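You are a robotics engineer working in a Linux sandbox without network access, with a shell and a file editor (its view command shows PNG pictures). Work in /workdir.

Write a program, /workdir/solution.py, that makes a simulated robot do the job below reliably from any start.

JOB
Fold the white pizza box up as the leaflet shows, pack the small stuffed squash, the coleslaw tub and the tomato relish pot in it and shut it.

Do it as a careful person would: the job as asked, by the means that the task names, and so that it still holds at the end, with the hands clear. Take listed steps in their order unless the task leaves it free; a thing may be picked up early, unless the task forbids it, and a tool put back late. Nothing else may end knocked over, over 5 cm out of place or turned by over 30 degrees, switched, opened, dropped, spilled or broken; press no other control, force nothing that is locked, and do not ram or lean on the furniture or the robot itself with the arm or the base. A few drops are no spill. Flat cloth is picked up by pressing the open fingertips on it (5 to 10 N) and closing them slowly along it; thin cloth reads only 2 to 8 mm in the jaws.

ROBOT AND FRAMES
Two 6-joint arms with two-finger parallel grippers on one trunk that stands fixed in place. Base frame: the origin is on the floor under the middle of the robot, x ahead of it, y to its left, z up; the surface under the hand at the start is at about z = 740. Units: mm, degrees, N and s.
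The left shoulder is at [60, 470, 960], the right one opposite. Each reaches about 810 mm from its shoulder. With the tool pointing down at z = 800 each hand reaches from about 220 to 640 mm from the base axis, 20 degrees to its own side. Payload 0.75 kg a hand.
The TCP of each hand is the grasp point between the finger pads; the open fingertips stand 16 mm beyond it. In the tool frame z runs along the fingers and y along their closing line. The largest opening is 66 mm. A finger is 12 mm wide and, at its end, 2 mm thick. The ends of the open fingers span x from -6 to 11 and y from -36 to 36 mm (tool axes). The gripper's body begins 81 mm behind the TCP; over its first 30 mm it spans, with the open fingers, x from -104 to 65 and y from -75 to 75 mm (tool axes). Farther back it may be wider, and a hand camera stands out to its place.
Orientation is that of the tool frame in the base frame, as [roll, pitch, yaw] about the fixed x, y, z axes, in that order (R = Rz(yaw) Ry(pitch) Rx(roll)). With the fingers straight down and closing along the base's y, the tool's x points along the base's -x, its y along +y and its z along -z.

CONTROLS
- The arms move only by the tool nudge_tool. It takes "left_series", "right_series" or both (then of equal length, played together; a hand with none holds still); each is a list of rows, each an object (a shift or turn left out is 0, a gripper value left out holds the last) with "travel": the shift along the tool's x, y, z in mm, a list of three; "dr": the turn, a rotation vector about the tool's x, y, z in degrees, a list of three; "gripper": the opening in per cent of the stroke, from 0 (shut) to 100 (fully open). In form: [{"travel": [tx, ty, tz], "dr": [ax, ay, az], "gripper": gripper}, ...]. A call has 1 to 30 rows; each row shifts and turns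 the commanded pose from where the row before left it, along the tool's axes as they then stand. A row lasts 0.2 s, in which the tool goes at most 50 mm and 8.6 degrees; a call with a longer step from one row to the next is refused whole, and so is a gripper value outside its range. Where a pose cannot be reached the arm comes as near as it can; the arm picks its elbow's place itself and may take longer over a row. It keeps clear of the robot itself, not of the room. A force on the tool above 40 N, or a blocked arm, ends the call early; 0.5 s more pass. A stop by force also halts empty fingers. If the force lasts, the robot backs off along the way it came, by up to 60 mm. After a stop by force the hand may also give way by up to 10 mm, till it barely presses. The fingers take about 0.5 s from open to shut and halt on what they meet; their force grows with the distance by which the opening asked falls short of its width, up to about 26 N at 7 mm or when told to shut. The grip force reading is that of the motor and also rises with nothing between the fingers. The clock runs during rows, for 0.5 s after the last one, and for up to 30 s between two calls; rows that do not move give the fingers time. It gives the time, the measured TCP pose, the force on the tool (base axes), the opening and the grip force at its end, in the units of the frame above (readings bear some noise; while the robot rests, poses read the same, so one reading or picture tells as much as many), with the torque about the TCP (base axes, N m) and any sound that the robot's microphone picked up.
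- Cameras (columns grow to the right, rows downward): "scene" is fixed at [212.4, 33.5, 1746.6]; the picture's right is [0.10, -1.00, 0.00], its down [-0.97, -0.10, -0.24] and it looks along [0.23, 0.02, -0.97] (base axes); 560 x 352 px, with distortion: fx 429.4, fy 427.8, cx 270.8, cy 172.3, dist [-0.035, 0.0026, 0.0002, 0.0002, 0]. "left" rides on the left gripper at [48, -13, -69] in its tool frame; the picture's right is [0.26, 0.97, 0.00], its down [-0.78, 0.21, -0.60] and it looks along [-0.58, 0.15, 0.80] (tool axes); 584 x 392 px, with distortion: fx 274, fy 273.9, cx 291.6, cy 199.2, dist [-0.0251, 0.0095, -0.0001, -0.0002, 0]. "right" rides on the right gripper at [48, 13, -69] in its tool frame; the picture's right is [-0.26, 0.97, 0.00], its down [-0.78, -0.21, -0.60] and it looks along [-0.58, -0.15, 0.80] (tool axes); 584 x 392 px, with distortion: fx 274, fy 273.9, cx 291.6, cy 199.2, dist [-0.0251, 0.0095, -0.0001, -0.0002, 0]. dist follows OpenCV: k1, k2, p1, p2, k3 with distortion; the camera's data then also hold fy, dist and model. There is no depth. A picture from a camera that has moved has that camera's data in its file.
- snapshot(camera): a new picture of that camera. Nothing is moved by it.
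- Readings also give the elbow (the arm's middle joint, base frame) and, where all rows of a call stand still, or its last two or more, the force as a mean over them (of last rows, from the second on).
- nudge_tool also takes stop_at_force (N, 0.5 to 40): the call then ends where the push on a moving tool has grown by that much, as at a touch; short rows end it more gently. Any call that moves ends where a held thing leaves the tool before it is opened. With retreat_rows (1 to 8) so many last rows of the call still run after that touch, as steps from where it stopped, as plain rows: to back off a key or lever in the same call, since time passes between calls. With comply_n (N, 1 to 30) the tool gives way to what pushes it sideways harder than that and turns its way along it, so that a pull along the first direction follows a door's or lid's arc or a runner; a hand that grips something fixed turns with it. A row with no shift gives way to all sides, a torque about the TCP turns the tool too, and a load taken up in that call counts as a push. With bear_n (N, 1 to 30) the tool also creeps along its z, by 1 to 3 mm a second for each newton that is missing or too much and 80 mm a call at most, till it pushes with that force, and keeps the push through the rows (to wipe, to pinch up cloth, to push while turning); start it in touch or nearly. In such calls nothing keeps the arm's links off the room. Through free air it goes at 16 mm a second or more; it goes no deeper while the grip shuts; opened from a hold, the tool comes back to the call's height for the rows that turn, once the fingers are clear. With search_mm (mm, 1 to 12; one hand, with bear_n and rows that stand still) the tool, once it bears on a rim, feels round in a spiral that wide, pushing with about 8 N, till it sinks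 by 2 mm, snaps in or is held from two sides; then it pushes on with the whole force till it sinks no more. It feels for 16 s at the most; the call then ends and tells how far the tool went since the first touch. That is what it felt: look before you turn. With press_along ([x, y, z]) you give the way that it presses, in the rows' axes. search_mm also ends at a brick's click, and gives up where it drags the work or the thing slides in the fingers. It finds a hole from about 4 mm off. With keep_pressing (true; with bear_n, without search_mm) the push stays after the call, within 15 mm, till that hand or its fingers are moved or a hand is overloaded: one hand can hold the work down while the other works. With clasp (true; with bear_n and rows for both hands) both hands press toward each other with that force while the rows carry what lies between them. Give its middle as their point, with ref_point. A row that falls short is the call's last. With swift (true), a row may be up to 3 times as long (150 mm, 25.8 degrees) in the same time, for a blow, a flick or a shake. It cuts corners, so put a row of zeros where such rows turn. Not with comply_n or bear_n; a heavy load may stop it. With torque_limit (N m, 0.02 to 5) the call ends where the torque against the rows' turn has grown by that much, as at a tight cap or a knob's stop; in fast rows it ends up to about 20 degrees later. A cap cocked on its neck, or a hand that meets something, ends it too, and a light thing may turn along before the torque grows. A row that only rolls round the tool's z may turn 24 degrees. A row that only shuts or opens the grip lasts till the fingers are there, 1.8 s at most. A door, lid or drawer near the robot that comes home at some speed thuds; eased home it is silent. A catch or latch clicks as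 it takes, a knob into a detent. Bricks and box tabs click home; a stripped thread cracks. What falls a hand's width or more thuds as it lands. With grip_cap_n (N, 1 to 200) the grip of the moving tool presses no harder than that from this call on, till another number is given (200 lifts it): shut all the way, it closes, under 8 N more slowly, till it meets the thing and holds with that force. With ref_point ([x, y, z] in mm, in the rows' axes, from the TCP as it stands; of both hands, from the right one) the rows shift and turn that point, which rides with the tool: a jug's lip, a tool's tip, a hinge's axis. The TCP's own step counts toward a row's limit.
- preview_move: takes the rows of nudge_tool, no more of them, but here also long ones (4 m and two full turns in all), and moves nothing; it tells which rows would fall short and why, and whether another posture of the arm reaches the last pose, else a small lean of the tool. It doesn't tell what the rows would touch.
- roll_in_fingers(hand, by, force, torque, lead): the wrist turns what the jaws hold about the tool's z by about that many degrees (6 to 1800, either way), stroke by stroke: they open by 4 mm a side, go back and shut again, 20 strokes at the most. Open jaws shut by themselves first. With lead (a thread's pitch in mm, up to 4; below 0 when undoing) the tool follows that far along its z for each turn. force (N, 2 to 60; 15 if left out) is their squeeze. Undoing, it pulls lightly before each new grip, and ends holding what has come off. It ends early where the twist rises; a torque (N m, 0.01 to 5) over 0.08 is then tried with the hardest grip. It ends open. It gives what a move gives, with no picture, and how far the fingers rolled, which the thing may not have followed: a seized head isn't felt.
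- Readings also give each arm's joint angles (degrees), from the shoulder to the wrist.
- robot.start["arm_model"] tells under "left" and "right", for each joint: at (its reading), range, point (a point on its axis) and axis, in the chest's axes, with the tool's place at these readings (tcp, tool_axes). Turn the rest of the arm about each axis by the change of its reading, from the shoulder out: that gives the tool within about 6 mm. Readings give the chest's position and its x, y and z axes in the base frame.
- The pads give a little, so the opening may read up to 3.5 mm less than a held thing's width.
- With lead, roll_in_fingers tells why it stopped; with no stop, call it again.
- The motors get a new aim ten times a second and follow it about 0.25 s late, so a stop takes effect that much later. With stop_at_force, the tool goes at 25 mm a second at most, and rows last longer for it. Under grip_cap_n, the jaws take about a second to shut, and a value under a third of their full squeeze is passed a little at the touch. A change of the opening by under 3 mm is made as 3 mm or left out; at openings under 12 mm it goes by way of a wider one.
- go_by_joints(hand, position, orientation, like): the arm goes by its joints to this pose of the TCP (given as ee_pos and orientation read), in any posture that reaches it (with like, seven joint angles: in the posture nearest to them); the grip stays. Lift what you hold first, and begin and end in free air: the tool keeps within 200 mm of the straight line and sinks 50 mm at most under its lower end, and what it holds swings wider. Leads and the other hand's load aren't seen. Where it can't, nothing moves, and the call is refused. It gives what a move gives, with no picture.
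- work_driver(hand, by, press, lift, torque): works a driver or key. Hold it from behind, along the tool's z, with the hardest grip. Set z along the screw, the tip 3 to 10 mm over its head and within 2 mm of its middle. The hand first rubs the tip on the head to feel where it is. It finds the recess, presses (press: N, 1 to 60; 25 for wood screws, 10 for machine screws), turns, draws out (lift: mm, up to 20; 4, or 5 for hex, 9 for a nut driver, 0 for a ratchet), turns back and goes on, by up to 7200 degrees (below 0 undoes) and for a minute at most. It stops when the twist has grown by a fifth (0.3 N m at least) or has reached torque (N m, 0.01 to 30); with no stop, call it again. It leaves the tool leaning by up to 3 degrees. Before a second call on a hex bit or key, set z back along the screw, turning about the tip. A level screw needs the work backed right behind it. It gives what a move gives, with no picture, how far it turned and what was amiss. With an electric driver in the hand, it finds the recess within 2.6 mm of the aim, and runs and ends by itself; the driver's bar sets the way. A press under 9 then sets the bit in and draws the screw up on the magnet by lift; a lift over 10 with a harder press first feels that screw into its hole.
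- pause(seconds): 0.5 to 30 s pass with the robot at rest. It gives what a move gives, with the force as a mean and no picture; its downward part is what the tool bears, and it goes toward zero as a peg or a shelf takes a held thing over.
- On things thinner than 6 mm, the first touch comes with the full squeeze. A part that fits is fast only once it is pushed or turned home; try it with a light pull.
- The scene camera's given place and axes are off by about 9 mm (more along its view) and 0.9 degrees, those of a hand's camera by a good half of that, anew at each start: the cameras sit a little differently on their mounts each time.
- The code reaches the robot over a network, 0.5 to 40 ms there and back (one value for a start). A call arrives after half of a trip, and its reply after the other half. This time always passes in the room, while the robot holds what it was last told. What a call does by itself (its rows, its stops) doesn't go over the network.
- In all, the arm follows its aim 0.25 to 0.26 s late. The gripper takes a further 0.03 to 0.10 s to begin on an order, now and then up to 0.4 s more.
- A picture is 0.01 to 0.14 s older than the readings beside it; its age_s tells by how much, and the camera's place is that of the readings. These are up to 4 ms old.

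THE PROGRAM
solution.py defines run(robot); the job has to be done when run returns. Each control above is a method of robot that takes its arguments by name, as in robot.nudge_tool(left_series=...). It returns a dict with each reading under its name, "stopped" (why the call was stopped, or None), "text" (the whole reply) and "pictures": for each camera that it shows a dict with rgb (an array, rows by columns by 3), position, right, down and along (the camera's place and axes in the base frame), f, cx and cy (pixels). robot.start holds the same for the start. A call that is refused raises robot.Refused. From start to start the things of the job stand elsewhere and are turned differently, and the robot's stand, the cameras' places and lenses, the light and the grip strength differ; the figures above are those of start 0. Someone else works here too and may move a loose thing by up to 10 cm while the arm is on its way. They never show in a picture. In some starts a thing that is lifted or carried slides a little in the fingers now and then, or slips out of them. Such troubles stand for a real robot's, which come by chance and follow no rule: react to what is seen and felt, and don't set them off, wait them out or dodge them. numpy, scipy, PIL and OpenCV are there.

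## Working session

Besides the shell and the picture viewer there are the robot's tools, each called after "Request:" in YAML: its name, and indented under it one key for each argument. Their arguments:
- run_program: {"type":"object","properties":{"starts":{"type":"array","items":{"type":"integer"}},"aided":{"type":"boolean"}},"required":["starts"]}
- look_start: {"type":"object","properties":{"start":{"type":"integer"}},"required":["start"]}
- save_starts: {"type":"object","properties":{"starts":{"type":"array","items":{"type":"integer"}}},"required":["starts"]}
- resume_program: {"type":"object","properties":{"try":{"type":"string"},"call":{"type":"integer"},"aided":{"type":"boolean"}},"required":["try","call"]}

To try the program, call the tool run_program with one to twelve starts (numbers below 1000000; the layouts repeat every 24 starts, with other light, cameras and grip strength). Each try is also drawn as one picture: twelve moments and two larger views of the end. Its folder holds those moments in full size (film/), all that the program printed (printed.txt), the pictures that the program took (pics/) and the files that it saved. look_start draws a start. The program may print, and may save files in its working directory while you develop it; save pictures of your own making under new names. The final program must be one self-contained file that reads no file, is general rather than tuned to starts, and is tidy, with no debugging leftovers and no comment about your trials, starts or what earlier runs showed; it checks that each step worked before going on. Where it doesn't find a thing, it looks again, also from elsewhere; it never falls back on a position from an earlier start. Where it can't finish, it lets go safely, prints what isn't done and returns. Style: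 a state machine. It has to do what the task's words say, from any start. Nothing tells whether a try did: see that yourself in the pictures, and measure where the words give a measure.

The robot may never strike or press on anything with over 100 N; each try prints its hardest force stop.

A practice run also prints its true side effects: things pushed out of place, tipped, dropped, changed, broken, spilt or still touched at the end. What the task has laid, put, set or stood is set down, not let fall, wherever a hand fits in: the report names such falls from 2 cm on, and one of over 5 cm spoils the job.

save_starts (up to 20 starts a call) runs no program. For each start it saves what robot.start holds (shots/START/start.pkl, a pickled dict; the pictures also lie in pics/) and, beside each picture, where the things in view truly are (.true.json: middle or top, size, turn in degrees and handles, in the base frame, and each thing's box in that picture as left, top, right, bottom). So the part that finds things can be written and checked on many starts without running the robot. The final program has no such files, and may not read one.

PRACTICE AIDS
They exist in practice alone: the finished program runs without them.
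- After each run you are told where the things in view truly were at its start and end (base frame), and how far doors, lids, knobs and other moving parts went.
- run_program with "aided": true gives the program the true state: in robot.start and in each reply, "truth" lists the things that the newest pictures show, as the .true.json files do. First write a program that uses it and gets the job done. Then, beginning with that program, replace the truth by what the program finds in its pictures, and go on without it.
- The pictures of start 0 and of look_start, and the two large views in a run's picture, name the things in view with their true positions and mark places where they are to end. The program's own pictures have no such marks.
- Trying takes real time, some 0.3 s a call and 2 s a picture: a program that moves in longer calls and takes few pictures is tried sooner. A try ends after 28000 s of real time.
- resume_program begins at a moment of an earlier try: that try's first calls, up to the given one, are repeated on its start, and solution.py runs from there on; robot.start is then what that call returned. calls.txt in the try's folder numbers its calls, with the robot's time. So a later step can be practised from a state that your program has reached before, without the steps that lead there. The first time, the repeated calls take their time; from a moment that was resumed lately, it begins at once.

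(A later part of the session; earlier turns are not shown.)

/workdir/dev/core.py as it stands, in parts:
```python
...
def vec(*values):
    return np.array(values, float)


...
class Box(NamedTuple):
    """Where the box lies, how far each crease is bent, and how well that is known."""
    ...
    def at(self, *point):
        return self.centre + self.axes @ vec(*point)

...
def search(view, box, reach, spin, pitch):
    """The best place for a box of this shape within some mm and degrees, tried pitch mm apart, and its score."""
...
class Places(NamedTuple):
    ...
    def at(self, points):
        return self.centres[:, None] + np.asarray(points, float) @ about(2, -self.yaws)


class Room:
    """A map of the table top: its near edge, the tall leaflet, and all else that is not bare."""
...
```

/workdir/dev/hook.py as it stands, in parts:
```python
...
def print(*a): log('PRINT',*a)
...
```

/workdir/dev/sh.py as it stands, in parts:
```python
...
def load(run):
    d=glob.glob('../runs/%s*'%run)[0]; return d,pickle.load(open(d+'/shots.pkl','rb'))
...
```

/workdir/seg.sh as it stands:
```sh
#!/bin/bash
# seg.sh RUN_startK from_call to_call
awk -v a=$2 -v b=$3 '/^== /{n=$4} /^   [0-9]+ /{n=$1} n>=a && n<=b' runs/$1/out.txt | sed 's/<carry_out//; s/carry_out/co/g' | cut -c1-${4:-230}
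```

```bash
cd /workdir; for a in "092_start9 329 340" "092_start11 321 334" "092_start18 288 302" ; do echo "## $a"; ./seg.sh $a 170 | grep -v "LOOK\|^==\|STEP" | sed 's/; the commanded.*//'; done
```

```text
## 092_start9 329 340
   329 roll_over:1724 r e [-1.5 -0.9 -4.6] tip [-14.3 51.6 25.2] F [2.3 3.5 9.0] op 37.3/6 iw=30 box 414,-349 -4
  STOP stopped in row 2 (right hand): the held thing left the tool
   330 roll_over:1724 r e [0.0 0.0 0.0] tip [-14.5 64.9 21.1] F [0.6 1.0 1.6] op 23.5/6 iw=54 box 413,-355 -5
   331 roll_over:1724 r e [-3.9 -5.8 -6.7] tip [-17.1 57.4 15.1] F [1.3 -0.2 3.8] op 31.9/1 iw=48 box 413,-354 -5
   332 roll_over:1724 r e [-4.2 -5.3 -5.5] tip [-16.4 65.2 13.6] F [-2.7 -2.3 11.1] op 23.8/17 iw=58 box 412,-355 -5
   333 roll_over:1724 r e [-3.0 -6.4 -3.3] tip [-16.1 66.0 13.9] F [-2.3 -2.3 11.2] op 23.2/28 iw=60 box 413,-354 -5
   334 seat:1731 r e [0.3 -1.2 -1.0] tip [-15.9 89.7 19.3] F [0.2 0.6 -1.7] op 22.4/25 fw=89 wt=96 iw=63 box 417,-351 -5 z743 t1
   335 seat:1731 r e [-0.2 0.5 0.8] tip [-15.5 89.4 21.1] F [1.8 1.5 2.4] op 18.1/29 fs=90 wt=85 iw=80 box 416,-351 -5
   336 seat:1731 r e [-0.4 -0.5 -0.6] tip [-16.2 88.8 19.2] F [2.8 2.8 0.5] op 8.9/21 fw=90 wt=77 iw=103 box 416,-356 -5
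   heard: click, click
   337 seat:1734 r e [0.1 -0.7 5.3] tip [-15.6 88.5 18.2] F [-9.5 -6.5 22.0] op 8.6/20 wt=81 iw=100 box 416,-356 -5
   338 co:1647<step r e [-2.2 -1.6 -3.7] tip [-18.0 91.1 14.4] F [3.6 3.2 -2.1] op 30.5/0 iw=98 box 416,-356 -5
   339 withdraw:1301 r e [-1.0 -1.1 -2.4] tip [-16.6 91.3 107.6] F [3.9 3.8 -1.4] op 65.6/0 box 416,-356 -5
## 092_start11 321 334
   321 roll_over:1717 r e [-0.9 -13.5 -10.4] tip [-11.2 56.1 32.1] F [-3.5 -2.0 6.1] op 44.3/0 wt=99 iw=23 box 420,-323 5
  STOP stopped in row 5 (right hand): the held thing left the tool
   322 roll_over:1724 r e [0.0 0.0 0.0] tip [-13.1 56.0 26.1] F [-1.0 -1.2 3.2] op 38.2/1 iw=32 box 419,-332 6
  STOP stopped in row 3 (right hand): the held thing left the tool
   323 roll_over:1724 r e [0.0 0.0 0.0] tip [-13.5 60.9 23.9] F [-0.3 -0.9 1.5] op 32.8/4 iw=39 box 419,-333 6
   324 roll_over:1724 r e [-7.1 -3.4 -7.7] tip [-13.5 66.0 20.8] F [0.1 0.1 5.5] op 28.4/5 iw=48 box 419,-334 6
  STOP stopped in row 2 (right hand): the held thing left the tool
   325 roll_over:1724 r e [0.0 0.0 0.0] tip [-13.3 72.3 20.4] F [-0.9 -1.0 2.0] op 22.0/12 iw=58 box 419,-336 6
   326 roll_over:1724 r e [-5.6 -4.7 -3.0] tip [-11.8 72.4 19.8] F [-6.3 -2.8 16.1] op 21.6/20 box 419,-335 6
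   327 roll_over:1724 r e [-3.5 -5.5 -1.3] tip [-13.1 72.1 19.7] F [-4.7 -3.3 14.0] op 21.6/32 box 421,-333 5
   328 seat:1731 r e [1.3 -1.8 1.3] tip [-13.1 93.8 21.7] F [-0.5 -1.5 3.1] op 21.6/33 wt=97 iw=61 box 424,-330 4
   329 seat:1731 r e [2.5 0.8 4.0] tip [-12.9 95.3 24.2] F [1.8 1.8 7.3] op 19.4/32 fw=89 wt=92 iw=69 box 425,-330 4
   330 seat:1731 r e [2.1 1.9 3.1] tip [-13.1 94.0 23.0] F [1.7 2.5 5.5] op 10.1/33 fw=90 wt=69 iw=108 box 425,-332 4
   331 seat:1734 r e [2.5 0.7 8.7] tip [-11.8 94.3 21.6] F [-10.9 -6.9 24.8] op 8.6/33 wt=72 box 426,-334 5
   heard: click, click
   332 co:1647<step r e [-0.3 -0.7 -1.9] tip [-15.1 96.7 19.7] F [3.2 1.9 -2.1] op 30.2/0 wt=83 iw=96 box 426,-333 5
   333 withdraw:1301 r e [-2.2 -1.5 -3.6] tip [-16.8 95.7 106.4] F [2.2 0.4 -1.7] op 65.9/0 box 426,-333 5
## 092_start18 288 302
   288 roll_over:1724 r e [-2.8 4.5 -5.4] tip [-8.3 47.1 30.0] F [3.9 4.3 8.6] op 40.6/5 iw=21 box 434,-375 8
   289 roll_over:1724 r e [-3.1 2.5 -2.8] tip [-9.1 51.4 27.8] F [0.3 3.2 10.4] op 36.3/5 iw=28 box 435,-378 8
   290 roll_over:1724 r e [-2.9 3.1 -2.4] tip [-8.8 57.1 24.2] F [-1.1 2.8 10.0] op 30.8/6 iw=39 box 435,-379 8
  STOP stopped in row 2 (right hand): the held thing left the tool
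   291 roll_over:1724 r e [0.0 0.0 0.0] tip [-8.7 63.0 22.2] F [-0.4 0.5 2.9] op 26.1/2 iw=50 box 436,-383 8
   292 roll_over:1724 r e [-2.2 0.7 -1.0] tip [-8.5 66.2 19.5] F [-0.9 0.0 16.3] op 21.4/14 nbe=69 iw=58 box 436,-382 8
   293 roll_over:1724 r e [-2.0 -1.8 0.6] tip [-8.4 66.3 19.2] F [-2.8 -0.9 17.2] op 21.4/28 box 436,-382 8
   294 seat:1731 r e [0.0 -3.3 1.3] tip [-7.3 88.2 21.7] F [-2.6 -1.3 4.0] op 21.4/28 box 437,-381 8
   295 seat:1731 r e [1.9 1.0 5.1] tip [-8.2 89.2 25.3] F [0.2 0.2 9.7] op 18.7/28 fw=89 wt=97 iw=63 box 438,-379 7
   296 seat:1731 r e [2.8 2.0 6.0] tip [-8.2 89.7 26.2] F [0.1 0.9 8.9] op 17.6/28 wt=90 iw=72 box 439,-379 7
   297 seat:1731 r e [2.8 2.8 5.7] tip [-8.2 89.6 25.8] F [2.1 2.2 5.8] op 15.6/28 ns=90 wt=82 iw=85 box 439,-379 7
   heard: click, click
   298 seat:1731 r e [1.9 2.4 3.8] tip [-7.8 87.8 23.6] F [0.6 0.5 5.0] op 9.0/24 fbe=68 fw=90 wt=80 iw=101 box 438,-381 7
   299 seat:1734 r e [2.3 2.2 10.1] tip [-7.4 87.7 23.0] F [-12.5 -4.0 26.4] op 9.0/23 box 438,-381 7
   300 co:1647<step r e [0.2 1.6 -0.1] tip [-9.8 93.0 22.9] F [2.5 0.6 -2.8] op 29.6/0 wt=82 iw=97 box 438,-381 7
   301 withdraw:1301 r e [0.1 -0.7 -3.7] tip [-9.8 90.7 106.4] F [4.3 1.5 -1.7] op 65.5/0 box 438,-381 7
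```

```bash
cd /workdir; cat src/e_room.py; cat > dev/rm.py <<'E'
# rm.py RUN_startK ... : room map with the box's path
from core import *
import pickle,sys,re
from PIL import Image
ims=[]
for run in sys.argv[1:]:
    d='../runs/'+run; r=Room.__new__(Room); vars(r).update(pickle.load(open(d+'/room.pkl','rb'))); print({k:getattr(v,'shape',v) for k,v in vars(r).items()})
E
cd dev; python3 rm.py 092_start37
```

```text
# ---------------------------------------------------------------- the room

def outline_of(box, every=9):
    """Points along the panels' edges, in the box's own frame."""
    origins, axes = box._replace(centre=NOWHERE, yaw=0).frames()
    panel = SHEET.panel[::every]
    return origins[panel] + np.einsum("nij,nj->ni", axes[panel], SHEET.points[::every])


def hull_of(way):
    """Points on the outside of a hand that stands at a waypoint."""
    narrowing = np.sign(HULL[:, 1]) * (HULL[:, 2] > -60) * (OPEN - way.width) / 2
    return way.tcp() + (HULL - np.outer(narrowing, Y)) @ way.axes.T


def gap(way, points):
    """About how near a hand that stands at a waypoint comes to any of these points."""
    hull, lens = hull_of(way), way.tcp() + np.array([(66, 28, -66), (66, -28, -66)]) @ way.axes.T
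    parts = hull[HULL[:, 2] >= -81], np.vstack([hull[HULL[:, 2] <= -81], lens])
    faces = [ConvexHull(part).equations for part in parts]
    return min((points @ face[:, :3].T + face[:, 3]).max(1).min() for face in faces)


class Places(NamedTuple):
    """Many places for the box at once."""
    centres: np.ndarray
    yaws: np.ndarray

    @classmethod
    def of(cls, *boxes):
        return cls(np.array([box.centre for box in boxes]), vec(*(box.yaw for box in boxes)))

    @classmethod
    def around(cls, box, turned):
        """A grid of places on the table, the first of which is the box's own."""
        def line(own, pitch, low, high):
            return [*np.arange(own, max(high, own + 1), pitch), *np.arange(own - pitch, low, -pitch)]

        x, y, yaw = np.array(list(itertools.product(line(box.centre[0], 12, 295, 545), line(box.centre[1], 20, -440, 55),
                                                    line(box.yaw, 10, -105, 45) if turned else [box.yaw]))).T
        return cls(np.column_stack([x, y, np.full(len(x), TABLE)]), yaw)

    def some(self, which):
        return Places(self.centres[which], self.yaws[which])

    def neighbours(self):
        """The pairs of places that lie next to each other, and how far apart they are."""
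        spots = np.column_stack([self.centres[:, :2], self.yaws])
        a, b = cKDTree(spots / (12, 20, 10)).query_pairs(1.8, output_type="ndarray").T
        return a, b, norm((spots[a] - spots[b]) * (1, 1, 3))

    def at(self, points):
        return self.centres[:, None] + np.asarray(points, float) @ about(2, -self.yaws)


class Room:
    """A map of the table top: its near edge, the tall leaflet, and all else that is not bare."""

    CELL = 4
    CORNER = vec(0, -1100)
    SHAPE = 260, 460

    def __init__(self, box, views):
        cells = self.CORNER + self.CELL * np.moveaxis(np.indices(self.SHAPE), 0, -1)
        cells = np.dstack([cells, np.full(self.SHAPE, TABLE)])
        bare, white, card = np.zeros((3, *self.SHAPE), "u1")
        for panel in PANELS:
            corners = np.array([box.at(*corner, 0)[:2] for corner in panel.outline])
            cv2.fillConvexPoly(card, np.int32((corners - self.CORNER) / self.CELL + .5)[:, ::-1], 1)
        for view in views:
            pixels, steep = view.pixels(cells), unit(view.eye - cells)[..., 2] > .35
            green = cv2.erode((view.green > .55).astype("f4") * (1 - view.hidden), np.ones((3, 3), "u1"))
            bright = (view.channels[0] < -np.log(110) / .3) * (1 - view.hidden)
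            bare |= steep & (view.sample(green, pixels) > .5)
            white |= steep & (view.sample(bright, pixels) > .5)
        self.edge = self.CORNER[0] + self.CELL * np.argmax(bare.sum(1) > 25)
        clear = bare | self._morph(card, cv2.MORPH_DILATE, 20) | (cells[..., 0] < self.edge + 8)
        things = self._morph(1 - self._morph(clear, cv2.MORPH_CLOSE, 28), cv2.MORPH_CLOSE, 20)
        white = self._morph(self._morph(white & things, cv2.MORPH_CLOSE, 12), cv2.MORPH_OPEN, 76)
        count, labels = cv2.connectedComponents(white)
        tall = np.zeros(self.SHAPE, "u1")
        if count > 1:
            sheet = cv2.findNonZero((labels == 1 + np.bincount(labels.ravel())[1:].argmax()).astype("u1"))
            tall = things & self._morph(cv2.fillConvexPoly(tall, cv2.convexHull(sheet), 1), cv2.MORPH_DILATE, 76)
        self.tall, self.low = self._distance(tall), self._distance(things & (1 - tall))

    def _morph(self, mask, operation, size):
        return cv2.morphologyEx(mask, operation, cv2.getStructuringElement(cv2.MORPH_ELLIPSE, (size // self.CELL,) * 2))

    def _distance(self, mask):
        """Distance from the marked cells, below zero among them."""
        outside, inside = (np.minimum(cv2.distanceTransform(m, cv2.DIST_L2, 5), 200) for m in (1 - mask, mask))
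        return self.CELL * (outside - inside)

    def clearance(self, points, low=True):
        """How far points are from the robot's platform, from the leaflet, which leans back, and from low things."""
        row, column = (np.clip(((points[..., k] - self.CORNER[k]) / self.CELL + .5).astype("i4"), 0, self.SHAPE[k] - 1)
                       for k in (0, 1))
        height = points[..., 2] - TABLE
        room = np.minimum(off_platform(points) + 6, self.tall[row, column] + .3 * height)
        return np.minimum(room, np.maximum(self.low[row, column], 2 * (height - 50)) + 10) if low else room

    def leeway(self, hand, ways, places, low=True):
        """For each place of the box, the mm that a hand has to spare along these waypoints of the box's frame."""
        spare = hand.spare(places.at([way.tcp() for way in ways]),
                           about(2, places.yaws)[:, None] @ np.array([way.axes for way in ways]))
        for way in ways:
            spare = np.minimum(spare, self.clearance(places.at(hull_of(way)), low).min(1) + 8)
        return spare

    def footing(self, points, places):
        """For each place of the box, how far from the table's near edge these points of its frame lie."""
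        return places.at(points)[..., 0].min(1) - self.edge

    def berth(self, box, places):
        """For each place, the mm that the box has to spare; its flaps may overhang the table's near edge."""
        floor = [(x * SIDE_X, y * WALL_Y, 0) for x in (-1, 1) for y in (-1, 1)]
        return np.minimum(self.clearance(places.at(outline_of(box))).min(1) + 5, self.footing(floor, places) + 40)
{'edge': (), 'tall': (260, 460), 'low': (260, 460)}
```

View /workdir/runs/092_start37/film.png

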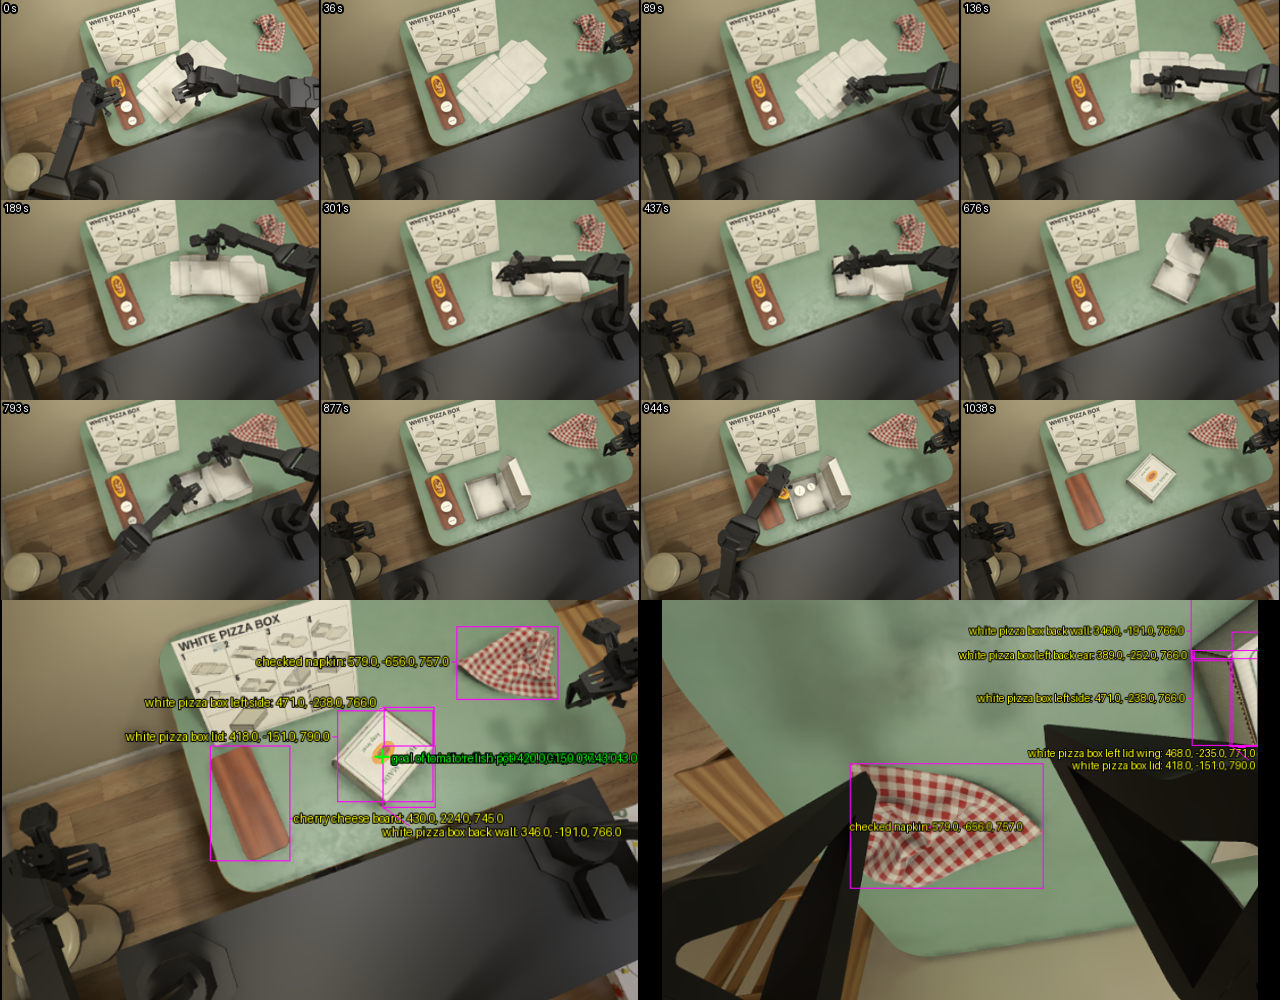

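```bash
cd /workdir; for s in 37 27 8 26 16; do echo "# $s"; grep -n "napkin" runs/092_start$s/out.txt | head -4 | cut -c1-220; done; ./seg.sh 092_start37 397 470 150 | grep "^==\|STEP\|CARRY"; ls runs/092_start37/film; python3 -c "
import json;print([t for t in json.load(open('shots/13/pics/000_scene.true.json'))['things'] if 'napkin' in t['name']])"
```

```text
# 37
423:   377 bend:1514<carry_out r e [0.9 3.3 -0.3] tip [-42.7 -272.3 3.5] F [-2.8 3.4 22.2] op 43.7/1 fl=88 napkin 553,-699,761 t0 B[168.1 -400.1] box 371,-305 2
424:   378 bend:1514<carry_out r e [1.3 3.5 -2.8] tip [-42.2 -273.0 3.2] F [-6.7 2.9 16.5] op 27.8/0 fl=120 napkin 554,-694,761 t0 B[169.3 -395.1] box 371,-305 2
426:   380 straighten:1543<carry_out r e [0.8 0.6 0.6] tip [-42.5 -274.3 3.1] F [0.6 0.3 20.3] op 65.8/0 fl=64 napkin 553,-696,760 t0 B[169.2 -398.1] box 370,-304 2
439:   391 sweep:1530<carry_out r e [0.0 -1.3 0.6] tip [-44.5 -253.9 3.6] F [-1.5 -1.4 12.9] op 26.8/0 fl=147 napkin 552,-691,760 t0 B[167.4 -393.1] box 371,-304 2
# 27
617:   550 travel:429<approach r e [0.9 -0.6 -2.0] tip [6.0 -284.6 76.0] F [5.0 -4.2 -0.9] op 66.0/0 napkin 660,-819,730 t0 B[-101.1 -639.9] box 386,-232 34
# 8
# 26
476:   430 travel:429<approach r e [0.3 -1.5 2.8] tip [103.0 47.3 90.8] F [-4.9 1.9 0.2] op 65.9/0 napkin 616,-810,755 t0 B[113.0 -215.5] box 464,-620 11
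590:   537 free_ears:1699<carry_out r e [-3.8 -4.6 -0.8] tip [-14.1 79.1 45.0] F [-2.1 1.0 -0.1] op 50.2/4 fw=41 napkin 643,-749,755 t0 B[119.7 -181.9] box 473,-613 18
591:   538 free_ears:1703<carry_out r e [-4.6 -2.9 -2.4] tip [-14.7 83.1 41.2] F [3.1 -1.4 -2.1] op 43.5/0 fw=38 wt=56 iw=63 napkin 640,-747,755 t0 B[120.7 -183.3] box 471,-607 17
592:   539 free_ears:1705<carry_out r e [-12.4 -16.4 -5.6] tip [-13.5 122.5 41.1] F [4.6 0.0 1.1] op 43.5/0 nfe=80 ffe=80 fw=34 wt=62 iw=59 napkin 644,-752,755 t0 B[119.0 -179.5] box 473,-621 19
# 16
== bend_flaps call 397 t 622 cpu 33 angles ns=91 fs=89 nfe=89 ffe=89 nbe=100 fbe=99 fw=90 wt=82 iw=96 fl=104
 CARRY Slide [-55.0 83.6 28.0] [372.6 -302.6] 2 -> [360.6 -262.6] 42
 STEP Stroke {'crease': 'nw', 'finger': -1, 'middle': array([-97.3, -257.0, 2.8])} margin 50 at [359.1 -261.6] 41 cpu 2.4
== bend_flaps call 421 t 655 cpu 36 angles ns=90 fs=90 nfe=89 ffe=89 nbe=100 fbe=98 fw=92 wt=82 iw=96 nw=20 fl=101
 STEP Stroke {'crease': 'nw', 'finger': -1, 'middle': array([-97.3, -257.0, 2.8])} margin 51 at [360.6 -265.7] 41 cpu 0.0
== bend_flaps call 436 t 680 cpu 37 angles ns=90 fs=90 nfe=89 ffe=89 nbe=100 fbe=98 fw=92 wt=82 iw=96 nw=47 fl=101
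 STEP Stroke {'crease': 'fwg', 'finger': 1, 'middle': array([97.3, -207.0, 2.8])} margin 43 at [361.1 -264.8] 42 cpu 0.0
== bend_flaps call 451 t 698 cpu 38 angles ns=90 fs=90 nfe=89 ffe=89 nbe=100 fbe=98 fw=92 wt=82 iw=96 nw=47 fwg=20 fl=101
 STEP Stroke {'crease': 'fwg', 'finger': 1, 'middle': array([97.3, -207.0, 2.8])} margin 41 at [360.3 -262.9] 41 cpu 0.0
== bend_flaps call 467 t 725 cpu 39 angles ns=90 fs=90 nfe=89 ffe=89 nbe=100 fbe=98 fw=92 wt=82 iw=96 nw=48 fwg=43 fl=101
== raise_lid call 467 t 725 cpu 39 angles ns=90 fs=90 nfe=89 ffe=89 nbe=100 fbe=98 fw=92 wt=82 iw=96 nw=48 fwg=43 fl=101
 CARRY Slide [-55.0 83.6 28.0] [352.9 -269.6] 41 -> [352.9 -129.6] 1
00_0s.png
01_36s.png
02_89s.png
03_136s.png
04_189s.png
05_301s.png
06_437s.png
07_676s.png
08_793s.png
09_877s.png
10_944s.png
11_1038s.png
[]
```

```bash
cd /workdir; grep -n "napkin" runs/092_start37/out.txt | sed 's/ r e .*napkin/ napkin/' | cut -c1-120 | tail -22; cat > dev/rm.py <<'E'
# rm.py RUN_startK ... : room map with the box's path
from core import *
import pickle,sys,re
from PIL import Image
ims=[]
for run in sys.argv[1:]:
    d='../runs/'+run; r=Room.__new__(Room); vars(r).update(pickle.load(open(d+'/room.pkl','rb')))
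    im=np.full((*r.low.shape,3),255,'u1'); im[r.low<=0]=(200,150,150); im[r.tall<=0]=(120,120,220); im=cv2.resize(im,None,fx=2,fy=2,interpolation=0)
    px=lambda p:np.int32((p[...,:2]-r.CORNER)/2)[...,::-1]
    seen=set()
    for l in open(d+'/out.txt'):
        m=re.search(r'box (-?\d+),(-?\d+) (-?\d+)',l)
        if m:
            k=tuple(map(int,m.groups())); kk=(k[0]//25,k[1]//25,k[2]//10)
            if kk in seen: continue
            seen.add(kk); b=Box(vec(*k[:2],740),k[2]); cv2.circle(im,tuple(px(b.centre)),2,(0,0,0),-1)
            if 'PACK' not in seen: cv2.polylines(im,[px(np.array([b.at(*p,0) for p in ((97,-140),(137,-186),(137,-276),(80,-339),(-80,-339),(-137,-276),(-137,-186),(-97,-140))]))],False,(0,150,0),1)
        if l.startswith('== pack'): seen.add('PACK')
    ims.append(im[::-1,::-1][60:,140:])
while len(ims)%2: ims.append(ims[-1]*0)
Image.fromarray(np.vstack([np.hstack(ims[i:i+2]) for i in range(0,len(ims),2)])).save('../v/m.png')
E
cd dev; python3 rm.py 092_start37 092_start27 092_start28 092_start29
```

```text
423:   377 bend:1514<carry_out napkin 553,-699,761 t0 B[168.1 -400.1] box 371,-305 2
424:   378 bend:1514<carry_out napkin 554,-694,761 t0 B[169.3 -395.1] box 371,-305 2
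426:   380 straighten:1543<carry_out napkin 553,-696,760 t0 B[169.2 -398.1] box 370,-304 2
439:   391 sweep:1530<carry_out napkin 552,-691,760 t0 B[167.4 -393.1] box 371,-304 2
457:   407 travel:429<approach napkin 579,-656,757 t0 B[-101.7 -437.3] box 362,-263 42
```

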